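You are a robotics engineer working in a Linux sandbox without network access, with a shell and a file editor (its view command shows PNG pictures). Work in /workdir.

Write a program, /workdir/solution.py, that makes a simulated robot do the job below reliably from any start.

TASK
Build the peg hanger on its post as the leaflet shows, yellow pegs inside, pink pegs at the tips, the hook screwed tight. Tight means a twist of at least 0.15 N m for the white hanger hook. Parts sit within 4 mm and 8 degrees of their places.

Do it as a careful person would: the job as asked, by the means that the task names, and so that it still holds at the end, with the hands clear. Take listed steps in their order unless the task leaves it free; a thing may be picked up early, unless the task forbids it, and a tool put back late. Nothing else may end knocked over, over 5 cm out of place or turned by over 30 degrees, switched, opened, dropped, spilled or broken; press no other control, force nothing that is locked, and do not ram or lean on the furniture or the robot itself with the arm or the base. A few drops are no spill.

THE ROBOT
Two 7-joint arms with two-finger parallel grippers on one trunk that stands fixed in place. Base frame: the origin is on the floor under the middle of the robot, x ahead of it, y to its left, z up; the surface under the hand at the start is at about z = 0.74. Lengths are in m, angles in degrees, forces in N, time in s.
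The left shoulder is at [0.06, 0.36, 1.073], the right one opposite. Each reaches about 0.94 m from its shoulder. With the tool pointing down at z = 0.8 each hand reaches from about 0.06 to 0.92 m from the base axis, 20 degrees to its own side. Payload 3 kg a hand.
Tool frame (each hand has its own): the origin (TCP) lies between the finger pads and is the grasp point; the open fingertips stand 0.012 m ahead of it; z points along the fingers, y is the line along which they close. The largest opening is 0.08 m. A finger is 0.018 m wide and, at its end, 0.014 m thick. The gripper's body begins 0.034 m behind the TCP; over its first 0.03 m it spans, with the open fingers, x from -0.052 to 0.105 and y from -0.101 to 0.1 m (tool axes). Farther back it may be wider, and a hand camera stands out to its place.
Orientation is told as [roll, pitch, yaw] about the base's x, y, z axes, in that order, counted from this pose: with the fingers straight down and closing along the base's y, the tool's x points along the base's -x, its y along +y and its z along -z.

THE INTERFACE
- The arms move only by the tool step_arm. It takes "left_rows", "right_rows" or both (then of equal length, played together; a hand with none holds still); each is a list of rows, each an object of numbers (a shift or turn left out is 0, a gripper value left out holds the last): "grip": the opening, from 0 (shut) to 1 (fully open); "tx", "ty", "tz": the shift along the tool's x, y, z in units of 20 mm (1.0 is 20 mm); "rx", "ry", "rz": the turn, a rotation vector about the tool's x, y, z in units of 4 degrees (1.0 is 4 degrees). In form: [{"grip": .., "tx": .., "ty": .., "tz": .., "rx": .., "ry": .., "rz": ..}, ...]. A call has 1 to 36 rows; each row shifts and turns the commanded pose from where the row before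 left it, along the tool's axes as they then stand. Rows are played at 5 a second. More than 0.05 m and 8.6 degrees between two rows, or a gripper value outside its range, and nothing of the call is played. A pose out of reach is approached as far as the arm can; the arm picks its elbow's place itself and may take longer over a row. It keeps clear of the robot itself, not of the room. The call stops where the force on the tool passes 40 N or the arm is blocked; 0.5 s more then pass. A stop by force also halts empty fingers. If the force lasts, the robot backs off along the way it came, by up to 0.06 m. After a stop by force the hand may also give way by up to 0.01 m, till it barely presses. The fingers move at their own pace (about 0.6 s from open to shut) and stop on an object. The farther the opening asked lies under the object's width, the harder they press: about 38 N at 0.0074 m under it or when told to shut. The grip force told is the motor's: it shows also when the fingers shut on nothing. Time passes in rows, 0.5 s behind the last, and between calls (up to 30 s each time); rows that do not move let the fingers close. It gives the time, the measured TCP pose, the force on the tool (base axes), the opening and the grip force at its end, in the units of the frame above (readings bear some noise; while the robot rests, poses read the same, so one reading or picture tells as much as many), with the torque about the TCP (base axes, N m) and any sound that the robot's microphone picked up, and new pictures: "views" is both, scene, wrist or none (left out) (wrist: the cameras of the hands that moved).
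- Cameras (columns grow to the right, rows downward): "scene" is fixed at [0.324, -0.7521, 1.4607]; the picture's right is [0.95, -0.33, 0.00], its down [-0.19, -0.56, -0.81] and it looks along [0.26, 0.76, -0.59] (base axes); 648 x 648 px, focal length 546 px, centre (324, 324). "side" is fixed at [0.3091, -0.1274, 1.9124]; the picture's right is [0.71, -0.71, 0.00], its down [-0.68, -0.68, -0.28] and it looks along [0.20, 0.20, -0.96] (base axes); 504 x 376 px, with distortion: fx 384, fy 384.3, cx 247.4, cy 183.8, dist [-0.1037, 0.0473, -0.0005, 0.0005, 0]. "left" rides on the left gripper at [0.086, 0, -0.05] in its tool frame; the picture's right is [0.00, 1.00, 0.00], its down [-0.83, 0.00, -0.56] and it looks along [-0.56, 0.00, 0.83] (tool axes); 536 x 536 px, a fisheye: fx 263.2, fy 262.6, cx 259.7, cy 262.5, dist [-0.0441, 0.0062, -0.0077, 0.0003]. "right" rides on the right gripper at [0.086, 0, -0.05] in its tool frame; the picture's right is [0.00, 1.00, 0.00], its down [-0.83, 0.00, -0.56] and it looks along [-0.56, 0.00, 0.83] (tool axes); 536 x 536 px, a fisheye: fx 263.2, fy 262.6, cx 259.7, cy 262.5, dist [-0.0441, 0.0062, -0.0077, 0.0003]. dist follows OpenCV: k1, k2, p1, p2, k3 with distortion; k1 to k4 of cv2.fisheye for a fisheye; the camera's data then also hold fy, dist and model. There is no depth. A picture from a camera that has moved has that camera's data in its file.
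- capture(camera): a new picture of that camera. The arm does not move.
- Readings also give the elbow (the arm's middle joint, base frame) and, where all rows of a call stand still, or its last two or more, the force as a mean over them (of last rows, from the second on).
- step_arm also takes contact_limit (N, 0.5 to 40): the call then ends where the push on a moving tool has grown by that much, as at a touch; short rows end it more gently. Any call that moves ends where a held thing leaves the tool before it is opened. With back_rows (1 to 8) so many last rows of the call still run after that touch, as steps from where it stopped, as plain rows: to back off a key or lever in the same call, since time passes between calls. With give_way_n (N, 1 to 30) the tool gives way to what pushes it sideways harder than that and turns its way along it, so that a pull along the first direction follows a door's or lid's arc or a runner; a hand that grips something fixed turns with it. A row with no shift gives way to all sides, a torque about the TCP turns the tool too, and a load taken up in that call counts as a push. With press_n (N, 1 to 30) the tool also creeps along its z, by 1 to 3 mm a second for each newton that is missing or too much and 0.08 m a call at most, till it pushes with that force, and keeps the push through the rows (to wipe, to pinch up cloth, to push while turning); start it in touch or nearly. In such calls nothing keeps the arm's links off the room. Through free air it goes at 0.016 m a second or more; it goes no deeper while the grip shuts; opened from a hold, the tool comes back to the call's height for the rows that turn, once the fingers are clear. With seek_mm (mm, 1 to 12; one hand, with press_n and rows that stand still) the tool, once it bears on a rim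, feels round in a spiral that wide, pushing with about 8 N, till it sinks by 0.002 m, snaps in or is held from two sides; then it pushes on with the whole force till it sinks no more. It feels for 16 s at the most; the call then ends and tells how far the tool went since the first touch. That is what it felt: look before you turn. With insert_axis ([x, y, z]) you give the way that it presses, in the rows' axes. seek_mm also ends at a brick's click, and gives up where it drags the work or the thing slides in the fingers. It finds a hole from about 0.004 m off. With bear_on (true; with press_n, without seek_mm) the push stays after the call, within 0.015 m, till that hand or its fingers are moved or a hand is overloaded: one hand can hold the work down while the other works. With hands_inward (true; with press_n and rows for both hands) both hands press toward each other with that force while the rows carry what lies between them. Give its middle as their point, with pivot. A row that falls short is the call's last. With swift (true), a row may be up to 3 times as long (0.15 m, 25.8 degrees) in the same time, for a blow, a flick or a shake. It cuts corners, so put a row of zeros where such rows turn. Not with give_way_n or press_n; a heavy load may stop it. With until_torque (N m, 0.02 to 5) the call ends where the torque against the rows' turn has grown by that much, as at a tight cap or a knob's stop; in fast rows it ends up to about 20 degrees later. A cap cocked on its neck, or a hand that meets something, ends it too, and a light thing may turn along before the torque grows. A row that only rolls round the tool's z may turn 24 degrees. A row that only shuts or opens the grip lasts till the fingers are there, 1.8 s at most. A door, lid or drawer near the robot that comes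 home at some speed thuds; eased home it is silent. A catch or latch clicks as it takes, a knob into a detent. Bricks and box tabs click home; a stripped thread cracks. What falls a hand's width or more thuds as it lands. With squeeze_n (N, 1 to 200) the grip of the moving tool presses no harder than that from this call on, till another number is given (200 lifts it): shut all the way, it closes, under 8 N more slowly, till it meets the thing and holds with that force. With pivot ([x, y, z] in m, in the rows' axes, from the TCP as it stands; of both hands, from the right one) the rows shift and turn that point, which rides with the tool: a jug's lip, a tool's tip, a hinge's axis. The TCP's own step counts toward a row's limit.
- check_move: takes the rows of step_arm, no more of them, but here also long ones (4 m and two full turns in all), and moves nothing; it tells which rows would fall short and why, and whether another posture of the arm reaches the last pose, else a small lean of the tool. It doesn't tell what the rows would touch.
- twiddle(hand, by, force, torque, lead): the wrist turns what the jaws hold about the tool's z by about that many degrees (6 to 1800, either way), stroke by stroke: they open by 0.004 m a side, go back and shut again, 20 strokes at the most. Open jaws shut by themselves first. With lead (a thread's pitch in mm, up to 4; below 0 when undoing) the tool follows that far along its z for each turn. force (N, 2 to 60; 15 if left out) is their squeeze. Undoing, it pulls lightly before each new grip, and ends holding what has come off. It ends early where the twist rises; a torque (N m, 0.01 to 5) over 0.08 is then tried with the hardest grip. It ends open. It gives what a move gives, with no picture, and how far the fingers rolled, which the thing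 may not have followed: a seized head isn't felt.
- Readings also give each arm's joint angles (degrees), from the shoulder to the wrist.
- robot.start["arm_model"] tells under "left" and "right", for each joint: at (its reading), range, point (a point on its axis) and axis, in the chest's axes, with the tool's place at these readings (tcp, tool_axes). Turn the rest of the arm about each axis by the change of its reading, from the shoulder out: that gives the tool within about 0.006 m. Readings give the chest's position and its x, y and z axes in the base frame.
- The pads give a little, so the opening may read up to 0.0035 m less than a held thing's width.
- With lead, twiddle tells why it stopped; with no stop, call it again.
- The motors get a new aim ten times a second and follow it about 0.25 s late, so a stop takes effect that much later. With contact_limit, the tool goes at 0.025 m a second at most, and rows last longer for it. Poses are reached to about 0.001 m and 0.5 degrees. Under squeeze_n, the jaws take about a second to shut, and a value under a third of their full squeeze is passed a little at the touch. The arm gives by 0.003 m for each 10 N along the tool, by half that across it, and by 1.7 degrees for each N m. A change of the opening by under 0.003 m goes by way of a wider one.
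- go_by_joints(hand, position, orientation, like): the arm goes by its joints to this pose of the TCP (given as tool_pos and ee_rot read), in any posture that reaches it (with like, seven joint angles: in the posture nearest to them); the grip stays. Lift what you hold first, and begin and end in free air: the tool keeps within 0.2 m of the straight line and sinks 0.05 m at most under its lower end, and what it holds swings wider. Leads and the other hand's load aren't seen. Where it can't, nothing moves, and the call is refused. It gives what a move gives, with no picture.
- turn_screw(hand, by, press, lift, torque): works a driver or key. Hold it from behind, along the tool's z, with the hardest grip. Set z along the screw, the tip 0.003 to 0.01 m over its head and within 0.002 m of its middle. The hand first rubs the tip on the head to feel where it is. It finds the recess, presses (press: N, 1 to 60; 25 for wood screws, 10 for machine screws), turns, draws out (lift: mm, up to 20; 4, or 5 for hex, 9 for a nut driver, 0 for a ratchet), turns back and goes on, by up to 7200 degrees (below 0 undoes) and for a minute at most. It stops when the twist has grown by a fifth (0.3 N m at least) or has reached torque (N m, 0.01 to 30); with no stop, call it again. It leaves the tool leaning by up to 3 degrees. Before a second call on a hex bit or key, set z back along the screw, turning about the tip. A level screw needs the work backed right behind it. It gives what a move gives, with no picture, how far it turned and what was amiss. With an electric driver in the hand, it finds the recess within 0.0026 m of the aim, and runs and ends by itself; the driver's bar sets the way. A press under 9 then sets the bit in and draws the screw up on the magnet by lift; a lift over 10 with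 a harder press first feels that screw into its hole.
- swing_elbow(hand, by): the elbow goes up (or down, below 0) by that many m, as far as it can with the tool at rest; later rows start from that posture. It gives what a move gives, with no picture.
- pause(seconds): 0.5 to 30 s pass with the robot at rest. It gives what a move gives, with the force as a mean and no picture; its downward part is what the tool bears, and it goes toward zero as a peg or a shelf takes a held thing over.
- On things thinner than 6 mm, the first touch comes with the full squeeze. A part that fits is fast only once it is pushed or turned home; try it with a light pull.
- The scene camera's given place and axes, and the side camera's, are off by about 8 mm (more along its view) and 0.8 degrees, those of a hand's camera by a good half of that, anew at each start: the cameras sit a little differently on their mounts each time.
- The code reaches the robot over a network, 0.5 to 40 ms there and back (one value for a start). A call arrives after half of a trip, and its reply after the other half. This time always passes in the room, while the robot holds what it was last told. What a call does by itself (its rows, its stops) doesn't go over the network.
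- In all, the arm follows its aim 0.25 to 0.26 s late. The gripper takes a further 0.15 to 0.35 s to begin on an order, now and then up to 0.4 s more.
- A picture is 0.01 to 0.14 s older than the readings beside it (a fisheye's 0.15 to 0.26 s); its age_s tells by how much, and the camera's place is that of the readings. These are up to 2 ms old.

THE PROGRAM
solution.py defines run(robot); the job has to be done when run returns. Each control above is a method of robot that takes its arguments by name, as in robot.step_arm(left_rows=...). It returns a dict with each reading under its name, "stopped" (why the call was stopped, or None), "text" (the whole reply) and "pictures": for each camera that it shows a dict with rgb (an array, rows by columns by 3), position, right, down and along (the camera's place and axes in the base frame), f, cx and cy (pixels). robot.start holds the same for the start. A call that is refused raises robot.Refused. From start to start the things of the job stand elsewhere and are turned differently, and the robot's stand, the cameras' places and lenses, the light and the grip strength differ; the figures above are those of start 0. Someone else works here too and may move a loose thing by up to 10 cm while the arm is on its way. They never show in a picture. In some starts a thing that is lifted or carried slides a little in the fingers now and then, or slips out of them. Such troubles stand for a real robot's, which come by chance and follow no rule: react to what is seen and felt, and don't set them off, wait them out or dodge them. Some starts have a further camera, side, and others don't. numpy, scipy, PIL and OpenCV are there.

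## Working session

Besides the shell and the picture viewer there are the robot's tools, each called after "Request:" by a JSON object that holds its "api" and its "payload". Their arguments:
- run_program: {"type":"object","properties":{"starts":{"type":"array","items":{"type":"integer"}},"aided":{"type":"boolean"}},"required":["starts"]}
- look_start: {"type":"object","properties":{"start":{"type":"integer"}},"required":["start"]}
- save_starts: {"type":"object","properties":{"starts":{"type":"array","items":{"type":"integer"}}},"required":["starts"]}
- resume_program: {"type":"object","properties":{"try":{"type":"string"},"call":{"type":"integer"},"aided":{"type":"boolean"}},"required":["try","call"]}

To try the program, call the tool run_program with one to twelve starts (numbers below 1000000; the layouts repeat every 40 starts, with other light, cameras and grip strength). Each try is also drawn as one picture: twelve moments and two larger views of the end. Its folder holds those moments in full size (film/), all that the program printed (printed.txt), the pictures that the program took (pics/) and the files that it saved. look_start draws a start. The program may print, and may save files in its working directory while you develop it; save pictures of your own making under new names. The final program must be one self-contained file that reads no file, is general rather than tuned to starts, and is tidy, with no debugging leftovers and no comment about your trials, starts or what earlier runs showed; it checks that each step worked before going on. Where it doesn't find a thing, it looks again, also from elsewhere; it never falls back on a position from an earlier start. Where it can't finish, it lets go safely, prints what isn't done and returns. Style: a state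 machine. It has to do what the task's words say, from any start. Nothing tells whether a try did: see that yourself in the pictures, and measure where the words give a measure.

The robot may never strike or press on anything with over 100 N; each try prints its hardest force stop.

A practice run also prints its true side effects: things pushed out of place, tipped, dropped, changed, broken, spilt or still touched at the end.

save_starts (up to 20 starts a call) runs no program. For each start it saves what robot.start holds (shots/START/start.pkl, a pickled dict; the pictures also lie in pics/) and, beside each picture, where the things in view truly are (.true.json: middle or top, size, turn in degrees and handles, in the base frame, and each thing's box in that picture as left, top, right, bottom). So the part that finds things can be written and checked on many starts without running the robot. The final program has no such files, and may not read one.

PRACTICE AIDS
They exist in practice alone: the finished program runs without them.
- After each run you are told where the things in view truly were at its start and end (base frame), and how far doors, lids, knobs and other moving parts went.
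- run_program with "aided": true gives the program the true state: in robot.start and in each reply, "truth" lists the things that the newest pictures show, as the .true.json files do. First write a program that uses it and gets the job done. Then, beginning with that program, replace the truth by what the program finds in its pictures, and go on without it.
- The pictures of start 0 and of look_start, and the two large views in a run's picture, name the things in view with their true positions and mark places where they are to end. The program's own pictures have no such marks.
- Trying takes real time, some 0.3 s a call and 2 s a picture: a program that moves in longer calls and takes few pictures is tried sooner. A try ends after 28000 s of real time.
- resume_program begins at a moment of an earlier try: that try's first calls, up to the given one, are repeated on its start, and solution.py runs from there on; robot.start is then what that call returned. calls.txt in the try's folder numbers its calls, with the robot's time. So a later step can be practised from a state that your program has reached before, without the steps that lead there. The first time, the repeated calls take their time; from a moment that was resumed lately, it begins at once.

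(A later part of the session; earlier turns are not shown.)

```bash
cd /workdir; cat src/30_vision.py
```

```text
# ---------------------------------------------------------------- pictures

MOUNT = shift(0.086, 0, -0.05) @ turn(y=-34.25) @ turn(z=90)


def gripper_shape(width):
    """The fingers and the body of a gripper, in the tool's frame."""
    shape = Shape("gripper", None)
    shape.solid(oblong(46, 206), -60, -34)
    for side in (-1, 1):
        for inner, outer, back, front in ((0, 14, -6, 12), (2, 20, -14, -6), (6, 26, -34, -14)):
            middle = side * (width / MM + inner + outer) / 2
            shape.solid(oblong(19 if front > 0 else 22, outer - inner, 0, middle), back, front)
    return shape


def ramp(value, middle, half):
    return np.clip((value - middle) / half, -1, 1)


class View:
    """A picture of a hand camera, with the hand as it then stood."""

    def __init__(self, picture, hand):
        self.lens = {key: picture[key] for key in ("f", "fy", "cx", "cy", "dist")}
        self.image = picture["rgb"].astype(np.float32)
        self.hand, self.tool = hand, hand.pose
        self.gripper = Part(gripper_shape(hand.width), hand.pose)
        logs = np.log(cv2.GaussianBlur(self.image, (0, 0), 0.7) + 6)
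        self.tone = np.dstack([logs[..., 1], logs[..., 0] - logs[..., 1], logs[..., 2] - logs[..., 1]])
        self.wood = self.table_tone()

    @property
    def camera(self):
        return self.tool @ self.hand.mount

    def project(self, points, camera=None):
        local = carried(inverse(self.camera if camera is None else camera), points)
        off_axis = norm(local[..., :2]) + 1e-12
        angle = np.minimum(np.arctan2(off_axis, local[..., 2]), 1.4)
        bent = angle * np.polyval([*self.lens["dist"][::-1], 1], angle ** 2)
        return (local[..., :2] * (bent / off_axis)[..., None] * [self.lens["f"], self.lens["fy"]]
                + [self.lens["cx"], self.lens["cy"]])

    def shows(self, points, camera=None):
        """Which points lie in the picture and are not behind the gripper."""
        camera = self.camera if camera is None else camera
        inside = norm(self.project(points, camera) - [self.lens["cx"], self.lens["cy"]]) < 0.95 * self.lens["f"]
        inside[inside] = ~self.gripper.hides(points[inside], spot(camera), 1.2 * MM)
        return inside

    def table_tone(self):
        """Brightness, redness and blueness of the wood that the picture shows."""
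        points = np.mgrid[0.34:0.9:0.015, -0.45:0.5:0.015, TABLE:TABLE:1j].reshape(3, -1).T
        points = points[self.shows(points)]
        points = points[np.argsort(norm(points - spot(self.camera)))[:1200]]
        tones = sample(self.tone, self.project(points)[None])[0]
        if self.hand.wood is None:
            return np.median(tones, 0)
        alike = tones[norm(tones[:, 1:] - self.hand.wood[1:]) < 0.12]
        return np.median(alike, 0) if len(alike) > 60 else self.hand.wood

    def likeness(self, colour, pixels):
        """From -1 to 1: how much these pixels have the colour."""
        light, red, blue = np.moveaxis(sample(self.tone, pixels) - self.wood, -1, 0)
        tests = {
            "blue": [ramp(blue - red, 0.72, 0.2), ramp(-red, 0.2, 0.1)],
            "grey": [ramp(blue - red - 0.25 * light, 0.32, 0.1), ramp(red - blue, -0.95, 0.15)],
            "white": [ramp(light + 0.7 * (blue - red), 0.3, 0.2), ramp(red - blue, -0.55, 0.1),
                      ramp(-red, 0.03, 0.05), ramp(blue, -0.05, 0.08)],
            "yellow": [ramp(-blue - 0.7 * red, 0.3, 0.15), ramp(red, -0.4, 0.1)],
            "pink": [ramp(blue + red, 0.45, 0.15), ramp(red, 0.1, 0.1), ramp(blue, 0.15, 0.1)],
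        }
        return np.max([np.min(tests[name], 0) for name in colour.split(" or ")], 0)

    def edges_near(self, pixels, normals, radius):
        """For each pixel, the offset along its normal to the best edge and that edge's strength."""
        steps = np.arange(-radius - 2, radius + 2.01, 0.5)
        lines = pixels[:, None] + steps[:, None] * normals[:, None]
        along = normals[:, None, ::-1] * [1, -1]
        profile = sum(sample(self.image, lines + k * along, cv2.INTER_CUBIC) for k in (-1, 0, 1)) / 3
        slope = 2 * norm(gaussian_filter1d(profile, 1.2, axis=1, order=1))
        inner, reach = slope[:, 1:-1], steps[1:-1] / radius
        peaks = (inner > slope[:, 2:]) & (inner >= slope[:, :-2]) & (abs(reach) <= 1)
        merit = peaks * np.sqrt(inner) * np.exp(-reach ** 2)
        best, rows = merit.argmax(1) + 1, np.arange(len(pixels))
        before, top, after = (slope[rows, best + k] for k in (-1, 0, 1))
        offsets = steps[best] + 0.25 * (before - after) / np.minimum(before - 2 * top + after, -1e-6)
        return offsets, top * peaks.any(1)


def sample(image, pixels, how=cv2.INTER_LINEAR):
    return cv2.remap(image, np.ascontiguousarray(pixels, np.float32), None, how)


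# ---------------------------------------------------------------- fitting outlines

COARSE = (8, 5, 3, 2, 1.5, 1.5)
FINE = (4, 2.5, 1.5, 1.5)


def align(shape, views, locate, spreads, radii, others=()):
    """Fits a shape's edges to the views.

    locate(values, view) gives the camera's and the shape's pose; spreads tells how far
    each value may stray from zero. Returns the values and the share of edges that match.
    """
    spreads = np.array(spreads, float)
    free = np.flatnonzero(spreads)
    values, prior = np.zeros(len(spreads)), np.diag(spreads[free] ** -2)
    for radius in radii:
        terms = [edge_terms(shape, view, locate, values, free, radius, others) for view in views]
        slopes, offsets, weights = (np.concatenate(column) for column in zip(*terms))
        if np.count_nonzero(weights) < 8:
            return values, 0.0
        step = np.zeros(len(free))
        for _ in range(8):
            misses = offsets - slopes @ step
            trust = weights / (1 + (misses / max(radius / 4, 0.35)) ** 2)
            step = np.linalg.solve(slopes.T @ (slopes * trust[:, None]) + prior,
                                   slopes.T @ (trust * offsets) - prior @ values[free])
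        values[free] += step
    return values, np.sum((weights > 0) & (abs(misses) < 0.7)) / (len(weights) + 4)


def edge_terms(shape, view, locate, values, free, radius, others):
    camera, pose = locate(values, view)
    eye = carried(inverse(pose), spot(camera))
    points, ways = shape.outline(eye)
    seen = ~shape.hides(points, eye, -0.15 * MM) & view.shows(carried(pose, points), camera)
    for other in others:
        seen[seen] = ~other.hides(carried(pose, points[seen]), spot(camera), 0.0)
    if not seen.any():
        return np.zeros((0, len(free))), np.zeros(0), np.zeros(0)
    points, ways = points[seen], ways[seen]
    pixels = view.project(carried(pose, points), camera)
    normals = unit(view.project(carried(pose, points + 1e-4 * ways), camera) - pixels)[:, ::-1] * [-1, 1]
    offsets, strengths = view.edges_near(pixels, normals, radius)
    slopes = []
    for probe in 0.01 * np.eye(len(values))[free]:
        camera, pose = locate(values + probe, view)
        slopes.append(((view.project(carried(pose, points), camera) - pixels) * normals).sum(1) / 0.01)
    return np.transpose(slopes), offsets, (strengths > 4) * np.minimum(strengths / 20, 1)


def fit(shape, pose, views, spreads, radii=COARSE, others=(), axes=None):
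    """The pose at which the shape matches the views best, and how well it does.

    The spreads (mm and degrees) count along the given axes, else along the shape's own.
    """
    axes = pose if axes is None else axes
    relative = inverse(axes) @ pose
    values, match = align(shape, views, lambda values, view: (view.camera, nudged(axes, values) @ relative),
                          spreads, radii, others)
    return nudged(axes, values) @ relative, match


def calibrate(hand, post, views):
    """Sets how the hand's camera sits; returns the post's pose and how well all views agree."""
    sightings = []
    for view in views:
        chart = Chart(view, POST.colour, spot(post)[:2] - 0.2, spot(post)[:2] + 0.2, TABLE, ())
        pose, match = fit(POST, chart.best_shift(POST, post, 0.03)[1], [view], (5, 5, 6, 0, 0, 2))
        if match > LIKELY:
            sightings.append((view, carried(inverse(view.camera) @ pose, POST.middle)))
    if len(sightings) < 3:
        return post, 0.0
    spreads = np.array([5, 5, 5, 0.5, 0.5, 0.5, 10, 10, 1e-3, 1e-3, 1e-3, 1])

    def locate(values, view):
        return view.tool @ nudged(MOUNT, values[:6]), nudged(post, values[6:])

    def misses(values):
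        places = [(carried(camera, point), carried(pose, POST.middle))
                  for view, point in sightings for camera, pose in [locate(values, view)]]
        return np.r_[np.diff(places, axis=1).ravel() / MM, values / spreads]

    rough = least_squares(misses, np.zeros(12), loss="soft_l1").x
    fine, match = align(POST, views, lambda values, view: locate(rough + values, view), spreads, COARSE[1:])
    hand.mount = nudged(MOUNT, (rough + fine)[:6])
    log("calib", hand.side, len(sightings), rough.round(2), (rough + fine).round(2), round(match, 2))  #DEV
    return nudged(post, (rough + fine)[6:]), match


# ---------------------------------------------------------------- searching

ON_TABLE = (5, 5, 0, 0, 0, 6)


class Chart:
    """How much of a colour a view shows over a patch of a level plane."""

    def __init__(self, view, colour, low, high, level, others, cell=2 * MM):
        self.low, self.level, self.cell, self.eye = np.array(low), level, cell, spot(view.camera)
        counts = np.ceil((np.array(high) - low) / cell / 3).astype(int) * 3
        self.points = np.dstack([*np.indices(counts) * cell + self.low[:, None, None], np.full(counts, level)])
        coarse = self.points[1::3, 1::3].reshape(-1, 3)
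        seen = view.shows(coarse)
        for other in others:
            seen[seen] = ~other.hides(coarse[seen], self.eye, MM)
        self.seen = np.kron(seen.reshape(counts // 3), np.ones((3, 3), bool))
        self.values = np.float32(self.seen * (view.likeness(colour, view.project(self.points)) + 1) / 2)

    def shadow(self, shape, pose):
        """The corners of each solid as the eye sees them on the plane, in cells."""
        polygons = []
        for corners in shape.corners:
            rays = carried(pose, corners) - self.eye
            ground = self.eye[:2] + rays[:, :2] * (self.level - self.eye[2]) / np.minimum(rays[:, 2:], -0.02)
            polygons.append((ground - self.low) / self.cell)
        return polygons

    def best_shift(self, shape, pose, radius):
        """Shifts the pose to where the shape's silhouette covers the colour best."""
        polygons, slack, band = self.shadow(shape, pose), int(radius / self.cell), 4
        first = np.floor(np.concatenate(polygons).min(0)).astype(int) - band - 1
        size = np.ceil(np.concatenate(polygons).max(0)).astype(int) + band + 2 - first
        if size.max() > 300:
            return 0.0, pose
        inside = painted([polygon - first for polygon in polygons], size)
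        around = cv2.dilate(inside, np.ones((2 * band + 1,) * 2)) - inside
        crop = np.float32([[1, 0, slack - first[1]], [0, 1, slack - first[0]]])
        window = cv2.warpAffine(self.values, crop, tuple(int(n) for n in size[::-1] + 2 * slack))
        scores = cv2.matchTemplate(window, inside / inside.sum() - around / around.sum(), cv2.TM_CCORR)
        cells = np.subtract(np.unravel_index(scores.argmax(), scores.shape), slack)
        nearer = (self.eye[2] - carried(pose, shape.middle)[2]) / (self.eye[2] - self.level)
        return scores.max(), shift(*cells * self.cell * nearer) @ pose

    def erase(self, shape, pose):
        self.values *= 1 - cv2.dilate(painted(self.shadow(shape, pose), self.values.shape), np.ones((5, 5)))


def painted(polygons, size):
    image = np.zeros(size, np.uint8)
    for points in polygons:
        cv2.fillConvexPoly(image, cv2.convexHull(np.int32(points[:, ::-1] * 16)), 1, shift=4)
    return np.float32(image)


def search(view, shape, low, high, others=(), rests=(EYE,), level=TABLE, most=1):
    """Finds things of this shape in an area; returns their merits and poses, the best first."""
    chart = Chart(view, shape.colour, np.subtract(low, 0.08), np.add(high, 0.08), level, others)
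    extent = np.ptp(shape.cloud, axis=0)
    scale = np.sqrt(np.prod(np.sort(extent)[1:])) / 3.5 / chart.cell
    allowed = np.float32(((chart.points[..., :2] > low) & (chart.points[..., :2] < high)).all(-1))
    found = []
    for _ in range(most + 3):
        blobs = cv2.GaussianBlur(chart.values, (0, 0), scale) - cv2.GaussianBlur(chart.values, (0, 0), 2 * scale)
        row, column = np.unravel_index((blobs * allowed).argmax(), blobs.shape)
        if (blobs * allowed).max() < 0.03 or sum(merit > SURE for merit, _ in found) >= most:
            break
        merit, pose = best_pose(view, chart, shape, chart.points[row, column], rests, others)
        cv2.circle(allowed, (int(column), int(row)), int(2 * scale), 0, -1)
        if merit > LIKELY:
            chart.erase(shape, pose)
            found.append((merit, pose))
    return sorted(found, key=lambda item: -item[0])[:most]


def best_pose(view, chart, shape, seed, rests, others):
    """Tries the shape in every rest and heading near a seed point."""
    step = 6 if np.ptp(shape.cloud[:, 0]) > 0.12 else 15
    radius = max(0.05, np.ptp(shape.cloud[:, 1]) - 0.02)
    seed = seed + (chart.eye - seed) * shape.middle[2] / (chart.eye[2] - seed[2])
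    guesses = []
    for rest in rests:
        centred = shift(*-carried(rest, shape.middle)[:2]) @ rest
        for yaw in range(0, shape.period if rest is EYE else 360, step):
            guesses.append(chart.best_shift(shape, shift(*seed[:2], chart.level) @ turn(z=yaw) @ centred, radius))
    guesses.sort(key=lambda guess: -guess[0])
    tried, best = [], (0.0, None)
    for score, guess in guesses:
        if len(tried) == 3 + len(rests) or score < max(0.2, 0.7 * guesses[0][0]):
            break
        if all(apart(guess, other)[1] > 14 for other in tried):
            tried.append(guess)
            axes = shift(*carried(guess, shape.middle))
            pose, match = fit(shape, guess, [view], ON_TABLE, COARSE[1:], others, axes)
            merit = match * (0.5 + 0.5 * chart.best_shift(shape, pose, 0)[0])
            best = max(best, (merit, pose), key=lambda item: item[0])
    return best


SURE, LIKELY = 0.5, 0.25
```

```bash
cd /workdir; cat src/40_hand.py
```

```text
# ---------------------------------------------------------------- the hands

ROW_KEYS = ("tx", "ty", "tz", "rx", "ry", "rz")
FULL_OPENING = 0.08
REACH = (0.26, 0.708)
ROLL_LIMIT = 152


class Dropped(Setback):
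    """The held part has left the fingers."""


class Rig:
    """The robot and its newest readings."""

    def __init__(self, robot):
        self.robot, self.readings = robot, robot.start

    def call(self, control, **arguments):
        try:
            self.readings = getattr(self.robot, control)(**arguments)
        except self.robot.Refused as refusal:
            raise Setback(f"{control} was refused: {refusal}") from None
        return self.readings["stopped"]


class Linkage:
    """An arm's joints. Like the robot, it follows a path with the least joint motion."""

    def __init__(self, model, chest):
        self.zero, self.ranges = np.array(model["at"]), np.array(model["range"])
        self.points, self.axes = carried(chest, model["point"]), unit(np.array(model["axis"]) @ chest[:3, :3].T)
        self.tool = chest @ framed(model["tcp"], model["tool_axes"])

    def frames(self, joints):
        """The tool's pose, the joints' places and the Jacobian."""
        moved, points, axes = EYE, [], []
        for point, axis, angle in zip(self.points, self.axes, joints - self.zero):
            points.append(carried(moved, point))
            axes.append(moved[:3, :3] @ axis)
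            moved = moved @ shift(*point) @ turn(*axis * angle) @ shift(*-point)
        tool = moved @ self.tool
        return tool, np.array(points), np.c_[np.cross(axes, spot(tool) - points), axes].T

    def follow(self, joints, pose):
        for share in (0.5, 1, 1):
            tool, _, jacobian = self.frames(joints)
            miss = np.r_[spot(pose) - spot(tool), np.radians(rotation_of(pose @ inverse(tool)))]
            step = jacobian.T @ np.linalg.solve(jacobian @ jacobian.T + 1e-4 * np.eye(6), miss)
            joints = joints + share * np.degrees(step)
        return joints

    def swings(self, joints, way):
        """The postures that the elbow passes as it swings one way with the tool at rest."""
        tool, postures, last = self.frames(joints)[0], [], way * np.array([1, 0, -1, 0, 1, 0, 0])
        for _ in range(10):
            idle = np.linalg.svd(self.frames(joints)[2])[2][-1]
            last = idle * np.sign(idle @ last)
            joints = self.follow(joints + 15 * last, tool)
            postures.append(joints)
        return postures

    def unease(self, joints, poses, wall):
        """Over 1 where, along the poses, the elbow leans far, nears the wall or a joint nears its end."""
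        worst = 0.0
        for pose in poses:
            joints = self.follow(joints, pose)
            shoulder, elbow, wrist = self.frames(joints)[1][[0, 3, 4]]
            side = unit(np.cross(wrist - shoulder, [0, 0, 1]))
            lean = abs(side @ (elbow - shoulder)) / (norm(np.cross(elbow - shoulder, unit(wrist - shoulder))) + 0.03)
            spare = np.delete(np.minimum(joints - self.ranges[:, 0], self.ranges[:, 1] - joints), 3).min()
            worst = max(worst, lean / 0.45, abs(joints[[0, 2]]).max() / 95, (20 - spare) / 12,
                        (elbow[1] - wall + 0.16) / 0.045)
        return worst


class Hand:
    """One arm with its gripper and camera. The aim is the pose last asked of it."""

    def __init__(self, rig, side):
        self.rig, self.side = rig, side
        self.sign = 1 if side == "left" else -1
        start = rig.readings
        self.linkage = Linkage(start["arm_model"][side], framed(start["chest position"], start["chest axes"]))
        self.shoulder = self.linkage.points[0]
        self.mount, self.wood, self.aim = MOUNT, None, self.pose
        self.load, self.hold, self.active = None, None, True

    def reading(self, name):
        return np.array(self.rig.readings[f"{self.side}_{name}"])

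    @property
    def pose(self):
        pose = shift(*self.reading("tool_pos"))
        pose[:3, :3] = Rotation.from_euler("xyz", self.reading("ee_rot"), degrees=True).as_matrix()
        return pose @ DOWN

    @property
    def width(self):
        return float(self.reading("gripper_width"))

    @property
    def force(self):
        return self.reading("wrist_force")

    def wrist(self, tool):
        """Where the wrist is for a tool pose, and the last joint's turn from mid-range."""
        axis = tool[:3, 2]
        knuckle = spot(tool) - 0.2104 * axis
        ray = knuckle - self.shoulder
        outward = unit(ray - (ray @ axis) * axis)
        roll = np.degrees(np.arctan2(-outward @ tool[:3, 1], -outward @ tool[:3, 0]))
        return knuckle - 0.088 * outward, wrapped(roll + 45 * self.sign)

    def strain(self, tool):
        """Zero for an easy pose, growing toward the arm's limits, infinite beyond them."""
        wrist, roll = self.wrist(tool)
        stretch = norm(wrist - self.shoulder)
        if not REACH[0] < stretch < REACH[1] or abs(roll) > ROLL_LIMIT:
            return np.inf
        return max(0.0, stretch - REACH[1] + 0.04) / 0.02 + max(0.0, abs(roll) - ROLL_LIMIT + 20) / 20

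    def within_reach(self, tool):
        wrist, roll = self.wrist(tool)
        return REACH[0] - 0.01 < norm(wrist - self.shoulder) < REACH[1] + 0.006 and abs(roll) < ROLL_LIMIT + 8

    def attitude(self, tool):
        """A pose as position, lean and a heading that is counted within the wrist's range."""
        hinge = np.cross([0, 0, -1], tool[:3, 2])
        lean = unit(hinge) * lean_of(tool @ DOWN)
        heading = yaw_of(turn(*-lean) @ tool @ DOWN)
        ray = spot(tool) - self.shoulder
        expected = np.degrees(np.arctan2(ray[1], ray[0])) + self.wrist(tool)[1] - 45 * self.sign
        return np.r_[spot(tool), lean, expected + wrapped(heading - expected)]

    def line(self, start, end, stride=0.04, twist=7.5):
        """The poses along the straight way from one pose to another."""
        first, last = self.attitude(start), self.attitude(end)
        change = last - first
        count = int(max(norm(change[:3]) / stride, np.hypot(norm(change[3:6]), change[6]) / twist) + 0.999)
        return [shift(*state[:3]) @ turn(*state[3:6]) @ turn(z=state[6]) @ DOWN
                for state in np.linspace(first, last, max(count, 1) + 1)[1:]]

    def play(self, poses, opening=None, **options):
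        """Goes through the poses; returns why it was stopped, if it was."""
        for first in range(0, len(poses), 36):
            rows = []
            for pose in poses[first:first + 36]:
                step = inverse(self.aim) @ pose
                rows.append(dict(zip(ROW_KEYS, map(float, [*spot(step) / 0.02, *rotation_of(step) / 4]))))
                self.aim = pose
            if opening is not None:
                rows[0]["grip"] = float(opening / FULL_OPENING)
            stopped = self.rig.call("step_arm", **{self.side + "_rows": rows}, **options)
            distance, angle = apart(self.aim, self.pose)
            if stopped or distance > 4 * MM or angle > 1.5:
                self.aim = self.pose
            self.check_load()
            if stopped:
                return stopped
        return None

    def check_load(self):
        if self.load is not None and self.width < 4 * MM:
            raise Dropped(f"the {self.load.shape.name} slipped out")

    def fly(self, poses, opening=None):
        """Goes through poses in free air."""
        stopped = self.play(poses, opening)
        if stopped or apart(self.pose, poses[-1])[0] > 0.012:
            raise Setback(f"the {self.side} hand did not arrive ({stopped})")

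    def go(self, goal, opening=None, stride=0.04):
        self.fly(self.line(self.aim, goal, stride), opening)

    def travel(self, space, goal, opening=None):
        """Goes to a goal by a free way, and stops to set the elbow where it would drift too far."""
        width = opening or self.width
        corners = [self.aim, *space.route(self, goal, width)]
        poses = [pose for start, end in zip(corners, corners[1:]) for pose in self.line(start, end)]

        def unease(joints, count):
            return self.linkage.unease(joints, [self.aim, *poses, raised(goal, -0.04)][:count + 2], space.walls[1])

        def roomy(pose):
            return space.travel_gap(self, pose, width) > 0.02

        while poses:
            joints, count = self.reading("joint angles"), len(poses)
            if unease(joints, count) > 1:
                count = next((n for n in range(6 if roomy(self.aim) else 1, count) if roomy(poses[n - 1])), count)
                if roomy(self.aim) and unease(joints, count + 2) > 1:
                    self.swing_elbow(lambda posture: unease(posture, count + 4))
            self.fly(poses[:count], opening)
            del poses[:count]

    def swing_elbow(self, unease):
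        joints = self.reading("joint angles")
        swings = [self.linkage.swings(joints, way) for way in (1, -1)]
        options = [swing[:count] for swing in swings for count in range(1, len(swing) + 1)]
        best = min([[joints]] + options, key=lambda postures: unease(postures[-1]) + 0.02 * len(postures))
        log("swing", self.side, len(best), round(unease(joints), 2), round(unease(best[-1]), 2))  #DEV
        for posture in best[::-3][::-1]:
            self.rig.call("go_by_joints", hand=self.side, like=posture.tolist(),
                          position=self.reading("tool_pos").tolist(), orientation=self.reading("ee_rot").tolist())
        self.aim = self.pose

    def sink(self, depth, stride, limit):
        """Goes straight down till it touches; returns whether it did."""
        return self.play(self.line(self.aim, raised(self.aim, -depth), stride), contact_limit=limit) is not None

    def settle(self, target, point=(0, 0, 0), tolerance=0.3 * MM):
        """Corrects the aim till a point of the tool is where it would be at the target."""
        for _ in range(5):
            miss = carried(target, point) - carried(self.pose, point)
            skew = rotation_of(target @ inverse(self.pose))
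            if norm(miss[:2]) < tolerance and abs(miss[2]) < 2.5 * tolerance and norm(skew) < 0.6:
                break
            pivot = shift(*carried(self.aim, point))
            self.play([shift(*0.8 * miss) @ pivot @ turn(*0.7 * skew) @ inverse(pivot) @ self.aim])

    def grip(self, opening):
        self.rig.call("step_arm", **{self.side + "_rows": [{"grip": float(opening / FULL_OPENING)}]})

    def rest(self):
        self.rig.call("pause", seconds=0.5)
        self.check_load()

    def look(self):
        self.rest()
        view = View(self.rig.robot.capture(camera=self.side)["pictures"][self.side], self)
        if self.wood is None:
            self.wood = view.wood
        return view
```

```bash
cd /workdir; cat src/50_plan.py
```

```text
# ---------------------------------------------------------------- the room

def find_wall(view, axis, along, across):
    """The foot of a wall: where the wood gives way to a bluer tone."""
    points = np.full((len(along), len(across), 3), TABLE)
    points[..., axis], points[..., 1 - axis] = along[:, None], across
    seen = view.shows(points.reshape(-1, 3)).reshape(points.shape[:2])
    rows = seen.mean(1) > 0.4
    blue = np.percentile(np.where(seen, sample(view.tone, view.project(points))[..., 2], 9), 20, axis=1)[rows]
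    wood = blue < (np.median(blue[:40]) + np.median(blue[-15:])) / 2
    return along[rows][wood].max() if wood.any() else along[-1]


def find_leaflet(views, low, high):
    """Where between two lines of y a leaflet stands, white within its edges and less so around them."""
    ring = np.concatenate([np.linspace(start, end, 10, False)
                           for start, end in zip(oblong(2, 2), np.roll(oblong(2, 2), 1, 0))])
    probes = np.concatenate([stacked(ring * np.add([148.5, 210], margin) + [148.5, 0], [0])
                             for margin in (-9, -22, 9, 22)])
    poses = [shift(x, y, TABLE) @ turn(z=yaw) for x in np.arange(0.74, 1.0, 0.012)
             for y in np.arange(low, high, 0.015) for yaw in range(-15, 16, 3)]
    points = np.array([carried(pose @ SHEET, probes * MM) for pose in poses])
    signs = np.repeat([1, -1], len(probes) // 2)
    scores = sum(view.likeness("white", view.project(points)) @ signs for view in views)
    return fit(LEAFLET, poses[scores.argmax()], views, (8, 8, 3, 0, 0, 2))


# ---------------------------------------------------------------- keeping clear

HAND_BULK = np.array([[[-31, -104, -120], [31, 104, -60]], [[-56, -21, -88], [-28, 21, -43]],
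                      [[72, -21, -89], [113, 21, -42]], [[28, -8, -103], [82, 8, -63]],
                      [[-47, -47, -260], [47, 47, -117]], [[-26, -96, -165], [26, 96, -117]]]) * MM
WRIST_RADIUS = 0.085
FINGERS = slice(-6, None)


@functools.cache
def hand_boxes(millimetres):
    """The hand as boxes; the last six are the fingers, with room to spare sideways."""
    boxes = np.r_[HAND_BULK, gripper_shape(millimetres * MM).boxes()]
    boxes[FINGERS] += np.array([[-1, -1, 0], [1, 1, 0]]) * MM
    return boxes


class Space:
    """The free space between the walls (x of the back one, y of the left one) and some things."""

    def __init__(self, walls, things):
        self.walls = walls
        self.points = np.concatenate([np.zeros((0, 3))] + [thing.points() for thing in things])

    def box_gaps(self, boxes, pose):
        """Each box's distance from the nearest thing or wall, and its height over the table."""
        middles = carried(pose, boxes.mean(1))
        spans = np.ptp(boxes, axis=1) / 2 @ abs(pose[:3, :3]).T
        low, high = middles - spans, middles + spans
        gaps = np.minimum((self.walls - high[:, :2]).min(1), 0.03)
        near = self.points[((self.points > low.min(0) - 0.03) & (self.points < high.max(0) + 0.03)).all(1)]
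        if len(near):
            local = carried(inverse(pose), near)
            outside = np.maximum(np.maximum(boxes[:, None, 0] - local, local - boxes[:, None, 1]), 0)
            gaps = np.minimum(gaps, np.sqrt(np.einsum("bpk,bpk->bp", outside, outside).min(1)))
        return gaps, low[:, 2] - TABLE

    def hand_gaps(self, hand, tool, opening):
        """The room around the fingers and around the rest of the hand."""
        gaps = np.minimum(*self.box_gaps(hand_boxes(round(opening / MM)), tool))
        wrist = hand.wrist(tool)[0]
        around = min((self.walls - wrist[:2]).min(), norm(self.points - wrist).min(initial=1)) - WRIST_RADIUS
        return gaps[FINGERS].min(), min(gaps[:-6].min(), around)

    def crowding(self, hand, tool, opening):
        """What it costs to come straight down to a tool pose; infinite where it cannot be done."""
        least = 1.0
        for height in (0, 0.02, 0.05, 0.08):
            fingers, body = self.hand_gaps(hand, raised(tool, height), opening)
            least = min(least, body)
            if fingers < 0.5 * MM or least < 3 * MM or hand.strain(raised(tool, height)) == np.inf:
                return np.inf
        return 3 * max(0.0, 1 - least / 0.012)

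    def travel_gap(self, hand, tool, opening):
        gap = min(self.hand_gaps(hand, tool, opening))
        if hand.load is not None:
            gap = min(gap, np.minimum(*self.box_gaps(hand.load.shape.boxes(), tool @ hand.hold)).min())
        return gap

    def route(self, hand, goal, opening):
        """The corners of a free way from the hand's aim to a goal."""
        start = hand.aim
        ends = [(end, self.travel_gap(hand, end, opening)) for end in (start, goal)]
        checked = {}

        def free(one, other):
            key = one.tobytes(), other.tobytes()
            if key not in checked:
                checked[key] = all(passable(pose) for pose in hand.line(one, other, 0.02, 10)[::-1])
            return checked[key]

        def passable(pose):
            wanted = min([0.012] + [gap - MM + 0.1 * apart(end, pose)[0] for end, gap in ends])
            return hand.within_reach(pose) and self.travel_gap(hand, pose, opening) >= max(wanted, 0.2 * MM)

        far = norm(spot(goal)[:2] - spot(start)[:2]) > 0.07
        ways = [out + back[::-1] for out in self.exits(hand, start, far) for back in self.exits(hand, goal, far)]
        ways.sort(key=lambda way: norm(np.diff([spot(pose) for pose in way], axis=0)).sum())
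        for way in ways[:600]:
            legs = sorted(zip(way, way[1:]), key=lambda leg: norm(spot(leg[0]) - spot(leg[1])))
            if all(free(*leg) for leg in legs):
                return way[1:]
        raise Setback(f"no free way for the {hand.side} hand")

    def exits(self, hand, pose, far):
        """Short ways out of a pose: straight up, or first to one side."""
        lowest = self.box_gaps(hand_boxes(0), pose)[1].min() - 0.025
        if hand.load is not None:
            lowest = min(lowest, self.box_gaps(hand.load.shape.boxes(), pose @ hand.hold)[1].min())
        least = max(0.0, 0.08 - lowest) if far else 0.0
        ways = [[pose, raised(pose, least + more)] if least + more else [pose]
                for more in (0, 0.025, 0.05, 0.08, 0.12, 0.18)]
        for x, y in polygon(0.13, 6):
            aside = shift(x, y) @ pose
            ways += [[pose, aside, raised(aside, least + more)] for more in (0.03, 0.12)]
            ways.append([pose, raised(pose, least + 0.05), raised(aside, least + 0.12)])
        return ways


# ---------------------------------------------------------------- grasps

Grasp = collections.namedtuple("Grasp", "tool width cost")
Move = collections.namedtuple("Move", "cost hand part grasp seat goal")
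SPARE_OPENING = 11 * MM


def tip_depth(tilt):
    """How far the fingertips reach below the grasp point (mm)."""
    return 12 * np.cos(np.radians(tilt)) + 9.5 * abs(np.sin(np.radians(tilt)))


def from_above(x, z, heading, tilt, width, cost=0.0):
    tool = shift(x * MM, 0, z * MM) @ turn(z=heading) @ DOWN @ turn(y=tilt)
    return Grasp(tool, width * MM, cost + abs(tilt) / 15 + (tilt / 40) ** 2)


@functools.cache
def grasps_of(shape):
    tilts = (0, 10, -10, 20, -20, 30, -30, 40, -40)
    if shape is HUB:
        tabs = [from_above(36, 20 + tip_depth(tilt), heading, tilt, 6, 3) for heading in (0, 180) for tilt in tilts]
        return ([from_above(0, 36.5 + tip_depth(tilt), heading, tilt, 11.4)
                 for heading in range(0, 360, 20) for tilt in tilts]
                + [grasp._replace(tool=turn(z=yaw) @ grasp.tool) for grasp in tabs for yaw in range(0, 360, 60)])
    if shape is ARM:
        bar = [from_above(x, 1.5 + tip_depth(tilt), heading, tilt, 16, (x - 25) / 50 + 0.5 * (heading == 0))
               for x in (25, 45, 70, 95, 112) for heading in (0, 180) for tilt in tilts]
        return bar + [from_above(0.1, 11.3 + tip_depth(tilt), heading, tilt, 21, 1.5)
                      for heading in (90, 270) for tilt in tilts]
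    if shape is HOOK:
        flat = [from_above(0, RING, heading, tilt, 8.7) for heading in (0, 180) for tilt in tilts]
        return ([grasp._replace(tool=grasp.tool @ shift(z=-21.5 * MM)) for grasp in flat]
                + [from_above(0, RING + 2, heading, tilt, 50.1, 3) for heading in (90, 270) for tilt in tilts])
    return [from_above(0, 1.3 + tip_depth(tilt), heading, tilt, *((20.2, 0.7) if heading % 180 else (14, 0)))
            for heading in (0, 90, 180, 270) for tilt in (*tilts[:7], 5, -5, 15, -15)]


def best_move(walls, things, offers, goals, grasps):
    """The cheapest way for one hand to take one of the offered parts to one of the goals.

    Offers are (cost, hand, part) and goals are (cost, seat, pose of the part).
    """
    options = []
    for (price, hand, part), grasp in itertools.product(offers, grasps):
        taking = price + grasp.cost + hand.strain(part.pose @ grasp.tool)
        if taking < np.inf:
            options += [Move(taking + cost + hand.strain(goal @ grasp.tool), hand, part, grasp, seat, goal)
                        for cost, seat, goal in goals]
    spaces = {part: Space(walls, [thing for thing in things if thing is not part]) for _, _, part in offers}
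    known, best = {}, None

    def crowding(move, pose):
        tool = pose @ move.grasp.tool
        key = move.hand, tool.tobytes()
        if key not in known:
            known[key] = spaces[move.part].crowding(move.hand, tool, move.grasp.width + SPARE_OPENING)
        return known[key]

    for move in sorted(options, key=lambda move: move.cost):
        bound = np.inf if best is None else best.cost
        if move.cost >= bound:
            break
        cost = move.cost + crowding(move, move.part.pose)
        if cost < bound and cost + crowding(move, move.goal) < bound:
            best = move._replace(cost=cost + crowding(move, move.goal))
    return best
```

```bash
cd /workdir; cat src/55_model.py src/60_job.py
```

```text
# ---------------------------------------------------------------- what is where

STEPS = {HUB: 1, ARM: 6, HOOK: 1, PEGS["yellow"]: 6, PEGS["pink"]: 6}
PEG_DEPTH = 58.5
HOOK_LOOSE, HOOK_TIGHT = 47.5, 38.0


class Seat:
    """A place on a parent. A part is engaged over the last stretch of its way down, the depth."""

    def __init__(self, parent, place, depth):
        self.parent, self.place, self.depth = parent, place, depth * MM

    @property
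    def pose(self):
        return self.place if self.parent is None else self.parent.pose @ self.place

    def poses(self, shape):
        """The upright poses in which a part fits."""
        upright = shift(*spot(self.pose)) @ turn(z=yaw_of(self.pose))
        return [upright @ turn(z=yaw) for yaw in range(0, 360, 30 if shape is HOOK else shape.period)]


class Bench:
    """The room, the post, the rack, the parts and their seats, as far as they are known."""

    def __init__(self):
        self.walls, self.post, self.rack = np.array([2.0, 2.0]), None, None
        self.leaflets, self.parts, self.holes = [], [], []
        self.seats = {shape: [] for shape in STEPS}

    def things(self, *but):
        everything = self.post, self.rack, *self.leaflets, *self.parts
        return [thing for thing in everything if thing is not None and thing not in but]

    def space(self, *but):
        return Space(self.walls, self.things(*but))

    def around(self, part):
        """The things that may hide some of a part."""
        return [thing for thing in self.things(part) if norm(thing.middle - part.middle) < 0.2]

    def built(self, shape):
        return [part for part in self.parts if part.shape is shape and part.seat in self.seats[shape]]

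    def loose(self, shape):
        return [part for part in self.parts if part.shape is shape and part.seat not in self.seats[shape]]

    def vacant(self, seats):
        return [seat for seat in seats if all(part.seat is not seat for part in self.parts)]

    def next_shape(self):
        return next((shape for shape, count in STEPS.items() if len(self.built(shape)) < count), None)

    def set_post(self, pose):
        self.post = Part(POST, pose)
        self.seats[HUB] = [Seat(self.post, shift(z=77.6 * MM) @ turn(z=30), 10.4)]

    def set_rack(self, pose):
        self.rack = Part(RACK, pose)
        self.holes = [Seat(self.rack, hole, PEG_DEPTH) for hole in HOLES]

    def put(self, part, seat):
        """Notes where a part sits, and the seats that it offers once it is built in."""
        part.seat = seat
        for seats in self.seats.values():
            seats[:] = [other for other in seats if other.parent is not part]
        if part in self.built(HUB):
            self.seats[ARM] = [Seat(part, turn(z=yaw) @ shift(36 * MM, 0, 18 * MM), 16.5) for yaw in range(0, 360, 60)]
            self.seats[HOOK] = [Seat(part, shift(z=HOOK_LOOSE * MM), 2.5)]
        if part in self.built(ARM):
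            for colour, x in SLOTS.items():
                self.seats[PEGS[colour]].append(Seat(part, shift(x * MM, 0, 9.8 * MM), PEG_DEPTH))

    def measure_room(self, left, right):
        """Finds the walls and the leaflets in the two hands' views from their lookouts."""
        self.walls = np.array([find_wall(right[-1], 0, np.arange(0.8, 1.3, 0.002), np.arange(-0.4, -0.08, 0.01)),
                               find_wall(left[-1], 1, np.arange(0.3, 0.8, 0.002), np.arange(0.5, 0.9, 0.01))])
        found = find_leaflet(left + right, -0.1, 0.3), find_leaflet(right, -0.9, -0.5)
        self.leaflets = [Part(LEAFLET, pose) for pose, _ in found]
        log("room", self.walls, [(say(pose), round(match, 2)) for pose, match in found])  #DEV

    def take_stock(self, views):
        """Adds what the views show of the rack and of the loose parts."""
        low, high = (0.3, -0.5), np.minimum(self.walls - 0.02, 1.05)
        if self.rack is None:
            found = [item for view in views for item in search(view, HEADS, low, high, self.things())]
            if found:
                self.set_rack(max(found, key=lambda item: item[0])[1])
        for hole in self.vacant(self.holes):
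            self.read_hole(hole, views)
        for shape in (HUB, HOOK, ARM):
            seated = [part for part in self.parts if part.seat is not None]
            missing = STEPS[shape] - sum(part.shape is shape for part in seated)
            if missing > 0:
                fixed = [thing for thing in self.things() if thing.shape is not shape or thing in seated]
                found = [item for view in views for item in search(view, shape, low, high, fixed, most=missing)]
                self.merge(shape, found, missing)

    def read_hole(self, hole, views):
        for view in sorted(views, key=lambda view: norm(spot(view.camera) - spot(hole.pose))):
            top = carried(hole.pose, stacked(np.r_[oblong(17, 11), oblong(17, 0), oblong(0, 11)], [9.6]) * MM)
            if view.shows(top).all():
                shares = {colour: view.likeness(colour, view.project(top)[None]).mean() for colour in PEGS}
                colour = max(shares, key=shares.get)
                if shares[colour] > -0.4:
                    self.parts.append(Part(PEGS[colour], hole.pose, hole))
                return

    def merge(self, shape, found, most):
        """Keeps the best of the new finds and, where they leave room, the parts known before."""
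        known = [part for part in self.parts if part.shape is shape and part.seat is None]
        ranked = [(merit, Part(shape, pose)) for merit, pose in found] + [(0.42, part) for part in known]
        kept = []
        for merit, part in sorted(ranked, key=lambda item: -item[0]):
            if merit > 0.36 and all(norm(part.middle - other.middle) > 0.025 for other in kept):
                kept.append(part)
        self.parts = [part for part in self.parts if part not in known] + kept[:most]


# ---------------------------------------------------------------- what to move next

class Planner:
    """Picks the hand, the part, the grasp and the seat for the next move."""

    def __init__(self, bench, hands):
        self.bench, self.hands = bench, hands

    def next_move(self, shape):
        parts = sorted(self.bench.loose(shape), key=self.distance)
        seats = self.bench.vacant(self.bench.seats[shape])
        if shape in PEGS.values():
            moves = [self.direct(parts, [seat]) for seat in seats]
            for seat, move in zip(seats, moves):
                relay = move is None and self.relayed(parts, [seat], self.bench.vacant(self.bench.holes + seats))
                if relay:
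                    return relay
            return max(filter(None, moves), key=lambda move: move.cost, default=None)
        for part in parts:
            move = self.direct([part], seats) or self.relayed([part], seats, self.table_seats(part))
            if move:
                return self.rescue(move) or move
        return None

    def distance(self, part):
        return norm(part.middle[:2] - self.bench.post.middle[:2])

    def direct(self, parts, seats, surcharges=None, ignored=()):
        if not parts:
            return None
        shape = parts[0].shape
        offers = [(0.5 * (not hand.active) + 4 * min(self.distance(part), 0.25), hand, part)
                  for hand in self.hands for part in parts]
        goals = [(self.hindrance(seat, parts) if surcharges is None else surcharges[seat], seat, pose)
                 for seat in seats for pose in seat.poses(shape)]
        return best_move(self.bench.walls, self.bench.things(*ignored), offers, goals, grasps_of(shape))

    def relayed(self, parts, seats, stops):
        """A move to a stop from which the part can be taken on to one of the seats."""
        shape, onward = parts[0].shape, {}
        for stop in stops:
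            move = stop not in seats and self.direct([Part(shape, stop.pose)], seats, ignored=parts[:1] * (len(parts) == 1))
            if move:
                onward[stop] = move.cost + 2 * (stop in self.bench.seats[shape])
        return self.direct(parts, list(onward), onward)

    def rescue(self, move):
        """A move that first gets a part out of a corner in which this move would shut it."""
        placed = Part(move.part.shape, move.goal)
        for part in self.bench.parts:
            if part.seat is None and part is not move.part and self.distance(part) < 0.3 and move.seat.parent:
                space = Space(self.bench.walls, self.bench.things(part, move.part) + [placed])
                if not any(space.crowding(hand, part.pose @ grasp.tool, grasp.width + SPARE_OPENING) < 1.5
                           for grasp in grasps_of(part.shape) for hand in self.hands):
                    stops = self.table_seats(part)
                    rescue = self.direct([part], stops, dict.fromkeys(stops, 0.0))
                    if rescue:
                        return rescue
        return None

    def hindrance(self, seat, parts):
        """How much an arm in this seat would be in the way of the arms that still lie around."""
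        if parts[0].shape is not ARM:
            return 0.0
        middle = carried(seat.pose, ARM.middle)[:2]
        return sum(4 * max(0.0, 1 - norm(other.middle[:2] - middle) / 0.2)
                   for other in self.bench.loose(ARM) if other not in parts)

    def table_seats(self, part):
        """A few roomy places on the table."""
        points = self.bench.space(part).points[:, :2]
        places = np.mgrid[0.43:0.76:0.04, -0.15:0.41:0.04].reshape(2, -1).T
        gaps = np.array([norm(points - place).min() for place in places])
        gaps = np.minimum(gaps, (self.bench.walls - places).min(1) - 0.06)
        gaps = np.minimum(gaps, norm(places - self.bench.post.middle[:2]) - 0.12)
        chosen = []
        for index in np.argsort(0.1 * abs(places[:, 1] - 0.1) - np.minimum(gaps, 0.12)):
            if gaps[index] > 0.075 and len(chosen) < 4 and all(norm(places[index] - other) > 0.09 for other in chosen):
                chosen.append(places[index])
        centred = shift(*-part.shape.middle[:2])
        return [Seat(None, shift(*place, TABLE) @ turn(z=yaw) @ centred, 0)
                for place in chosen for yaw in (range(0, 360, 60) if part.shape is ARM else [0])]


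# ---------------------------------------------------------------- the job

PARKS = {"left": shift(0.30, 0.36, 1.15) @ DOWN, "right": shift(0.30, -0.40, 1.15) @ DOWN}
LOOKOUTS = ((0.5, 0.28, 1.12, 0), (0.66, 0.28, 1.1, 0), (0.5, -0.2, 1.12, 0), (0.66, -0.2, 1.1, 0))


class Job:
    """Each state is a method that returns the next state."""

    def __init__(self, robot):
        self.rig, self.bench = Rig(robot), Bench()
        self.hands = [Hand(self.rig, side) for side in PARKS]
        self.hand, self.planner = self.hands[0], Planner(self.bench, self.hands)
        self.overview = []

    def use(self, hand):
        """Makes a hand the working one and parks the other."""
        for other in self.hands:
            if other is not hand and other.active:
                self.hand = other
                self.travel(PARKS[other.side])
            other.active = other is hand
        self.hand = hand

    def travel(self, goal, opening=None):
        self.hand.travel(self.bench.space(self.hand.load), goal, opening)

    def survey(self):
        for x, y, z, heading in LOOKOUTS:
            self.use(self.hands[y < 0])
            self.travel(shift(x, y, z) @ turn(z=heading) @ DOWN, FULL_OPENING)
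            self.overview.append(self.hand.look())
        found = [item for view in self.overview for item in search(view, POST, (0.4, -0.3), (0.95, 0.45))]
        self.bench.set_post(max(found, key=lambda item: item[0])[1])
        return self.calibrate

    def calibrate(self):
        post = self.bench.post
        for hand in self.hands[::-1]:
            self.use(hand)
            views = []
            for heading, height, tilt in ((80, 0.96, 0), (0, 0.92, 15), (0, 0.97, -15), (-80, 0.93, 0), (-170, 0.94, 0)):
                ray = (post.middle - hand.shoulder)[:2]
                above = shift(*spot(post.pose)[:2] - 0.04 * unit(ray), height)
                tool = above @ turn(z=np.degrees(np.arctan2(ray[1], ray[0])) + hand.sign * heading) @ DOWN @ turn(y=tilt)
                while hand.strain(tool) == np.inf:
                    tool = shift(*-0.01 * unit(ray)) @ tool
                self.travel(tool)
                views.append(hand.look())
            post.pose, match = calibrate(hand, post.pose, views)
        return None
```

```bash
cd /workdir; cat dev/build.py dev/harness.py dev/lib.py dev/x_a.py
```

```text
import glob,sys,re
def source(dev=True):
    t=''.join(open(f).read() for f in sorted(glob.glob('/workdir/src/*.py')))
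    if not dev: t=''.join(l for l in t.splitlines(True) if not l.rstrip().endswith('#DEV'))
    return t
if __name__=='__main__':
    if sys.argv[1]=='final': t=source(False)
    else: t=source(True)+open('/workdir/dev/harness.py').read()+(open(sys.argv[1]).read() if sys.argv[1]!='dev' else '')
    open('/workdir/solution.py','w').write(t); compile(t,'solution.py','exec'); print(len(t.splitlines()),'lines')


# ================= DEV HARNESS =================
import pickle, time as _time, os as _os, traceback as _tb
_LOG = []
_N = {"calls": 0, "views": 0}
_RIG = [None]
def say(T): return f'{(spot(T)*1000).round(1)} {Rotation.from_matrix(T[:3,:3]).as_euler("ZYX",degrees=True).round(1)}'
def log(*a):
    t = _RIG[0].readings["time_s"] if _RIG[0] else 0
    with open("log.txt", "a") as f: print(f"[{t:6.1f} c{_N['calls']} v{_N['views']}]", *a, file=f)
_call = Rig.call
def _call2(self, control, **k):
    _RIG[0] = self
    r = _call(self, control, **k); _N["calls"] += 1
    if r: log("  STOPPED", str(r)[:200])
    for l in self.readings["text"].split("\n"):
        if "sound" in l.lower() or "heard" in l.lower(): log("  SOUND", l[:200])
    return r
Rig.call = _call2
_vinit = View.__init__
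def _vinit2(self, picture, hand):
    _vinit(self, picture, hand); _N["views"] += 1; _N["calls"] += 1; self.number = _N["views"]
    d = {k: v for k, v in picture.items() if k != "rgb"}
    d.update(png=cv2.imencode(".png", picture["rgb"])[1], tool=hand.pose, width=hand.width, side=hand.side, mount=hand.mount, wood=hand.wood)
    pickle.dump(d, open(f"view_{_N['views']:03d}.pkl", "wb"))
View.__init__ = _vinit2
import sys,pickle,glob,json,time,types
sys.path.insert(0,'/workdir/dev')
import build
for _f in sorted(glob.glob('/workdir/src/*.py')): exec(compile(open(_f).read(),_f,'exec'))
def rpy_pose(p,rpy):
    T=shift(*p);T[:3,:3]=Rotation.from_euler('xyz',rpy,degrees=True).as_matrix();return T@DOWN
def fake(pic,read,h,mount=None,wood=None):
    hand=types.SimpleNamespace(pose=rpy_pose(read[h+'_tool_pos'],read[h+'_ee_rot']),width=read[h+'_gripper_width'],mount=MOUNT if mount is None else mount,wood=wood,side=h)
    return View(pic,hand)
def start_views(k):
    s=pickle.load(open(f'/workdir/shots/{k}/start.pkl','rb'))
    return {h:fake(s['pictures'][h],s,h) for h in('left','right')}
def truth(k):
    out={}
    for f in glob.glob(f'/workdir/shots/{k}/pics/*.true.json'):
        for t in json.load(open(f))['things']: out[(t['name'],tuple(t['centre']))]=t
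    return list(out.values())
def true_part(t):
    T=shift(*t['centre'])@turn(z=t['yaw']);n=t['name']
    if 'hub' in n: return Part(HUB,T@shift(z=-.025))
    if 'arm' in n: return Part(ARM,T@shift(-.0558,0,-.01))
    return Part(PEGS[n.split()[0]],T@shift(z=.0245))
def old_views(run):
    p=pickle.load(open('/workdir/dev/p0.pkl','rb'));out=[]
    for f in sorted(glob.glob(run+'/shot_*.pkl')):
        d=pickle.load(open(f,'rb'));h=d['cam']
        v=fake(d,d['read'],h,nudged(MOUNT,[p[h[0]+k] for k in 'xyzabc']));v.name=d['name'];out.append(v)
    return out
def overlay(view,shape,pose,size=440,pad=14,others=(),text=''):
    eye=carried(inverse(pose),spot(view.camera));P,T=shape.outline(eye);W=carried(pose,P)
    ok=~shape.hides(P,eye,-.15*MM)&view.shows(W)
    for o in others: ok&=~o.hides(W,spot(view.camera),0.)
    allp=view.project(W);uv=allp[ok];b=uv if len(uv) else allp
    c=(b.min(0)+b.max(0))/2;r=(b.max(0)-b.min(0)).max()/2+pad;k=size/2/r
    A=np.array([[-k,0,size/2+k*c[0]],[0,-k,size/2+k*c[1]]]);im=cv2.warpAffine(view.image[:,:,::-1].astype(np.uint8),A,(size,size),flags=cv2.INTER_CUBIC)
    for q in uv: cv2.circle(im,tuple(int(v) for v in (A[:,:2]@q+A[:,2])*16),18,(0,0,255) if shape.colour!='pink' else (0,255,0),-1,cv2.LINE_AA,4)
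    cv2.putText(im,text,(4,16),0,.5,(0,0,0),3);cv2.putText(im,text,(4,16),0,.5,(0,255,0),1)
    return im
def grid(ims,n,f='/workdir/dev/a.png'):
    ims=list(ims)
    while len(ims)%n: ims.append(0*ims[0])
    cv2.imwrite(f,np.vstack([np.hstack(ims[i:i+n]) for i in range(0,len(ims),n)]))
def say(T): return f'{(spot(T)*1000).round(1)} {Rotation.from_matrix(T[:3,:3]).as_euler("ZYX",degrees=True).round(1)}'
def load_view(f,mount=None):
    d=pickle.load(open(f,'rb'));d['rgb']=cv2.imdecode(d['png'],1)
    hand=types.SimpleNamespace(pose=d['tool'],width=d['width'],mount=d['mount'] if mount is None else mount,wood=d['wood'],side=d['side'])
    return View(d,hand)
def run_views(run): return [load_view(f) for f in sorted(glob.glob(run+'/view_*.pkl'))]
def plot(x,ys,ylim,title='',size=(220,200),marks=()):
    im=np.full((size[1],size[0],3),255,np.uint8);X=lambda v:(v-x[0])/(x[-1]-x[0])*size[0];Y=lambda v:(ylim[1]-v)/(ylim[1]-ylim[0])*size[1]
    cv2.line(im,(0,int(Y(0))),(size[0],int(Y(0))),(200,200,200));cv2.rectangle(im,(0,0),(size[0]-1,size[1]-1),(150,150,150))
    for m in marks: cv2.line(im,(int(X(m)),0),(int(X(m)),size[1]),(0,200,0))
    for y,c in zip(ys,((0,0,0),(0,0,255),(255,0,0),(0,160,0))):
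        ok=np.isfinite(y);cv2.polylines(im,[np.int32(np.c_[X(np.asarray(x)),Y(np.asarray(y))][ok]*16)],False,c,1,cv2.LINE_AA,4)
    cv2.putText(im,title,(3,14),0,.45,(0,0,0),1);return im

LOG=[]
def log(*a): LOG.append(a)

def run(robot):
    j=Job(robot);j.survey();j.calibrate();b=j.bench
    log('post',say(b.post.pose))
    b.room.walls=np.array([1.03,.52])
    b.take_stock(j.overview)
    for p in b.things(): log(p.shape.name,say(p.pose))
    # does the rack move?
    h=j.hands[1];j.use(h)
    peg=min([p for p in b.parts if p.seat],key=lambda p:norm(p.middle-b.rack.middle))
    g=min(grasps_of(peg.shape),key=lambda g:g.cost+h.strain(peg.pose@g.tool)+abs(h.wrist(peg.pose@g.tool)[1])/500)
    T=peg.pose@g.tool;j.travel(raised(T,.045),g.width+SPARE_OPENING);v=h.look()
    P,m=fit(peg.shape,peg.pose,[v],(3,3,1,0,0,3),COARSE,b.around(peg));log('peg',say(peg.pose),say(P),m)
    T=P@g.tool;h.go(raised(T,.015));h.settle(raised(T,.015));h.sink(.015,.004,5);h.settle(T);h.grip(0);log('w',h.width,h.force)
    for i in range(10):
        h.play([shift(0,-.0015)@h.aim]);log(say(h.pose),h.force)
        if norm(h.force)>14: break
    h.play([shift(0,.001)@h.aim]);h.grip(.03);h.go(raised(T,.06));h.look()
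    # friction drag of an arm
    h=j.hands[0];j.use(h)
    arm=max(b.loose(ARM),key=lambda p:b.space(p).box_gaps(np.array([[[-.1,-.1,0],[.2,.1,.1]]]),p.pose)[0][0]-abs(p.middle[1]-.3)*.01)
    T=shift(*carried(arm.pose,[.084,0,.0098+.012]))@turn(z=0)@DOWN
    j.travel(raised(T,.045),.001);v=h.look()
    P,m=fit(ARM,arm.pose,[v],(3,3,1,0,0,3),COARSE,b.around(arm));log('arm',say(arm.pose),say(P),m)
    T=shift(*carried(P,[.084,0,.0098+.012]))@DOWN
    h.go(raised(T,.006));h.settle(raised(T,.006));log(h.sink(.010,.001,3),say(h.pose),h.force)
    for d in ((-.04,0),(0,-.04)):
        h.play(h.line(h.aim,shift(*d)@h.aim,.005),press_n=4);log(say(h.pose),h.force)
    h.aim=h.pose;h.go(raised(h.aim,.05));v=h.look()
    P2,m=fit(ARM,shift(-.04,-.04)@P,[v],(8,8,1,0,0,8),COARSE,b.around(arm));log('arm',say(P2),m)
```

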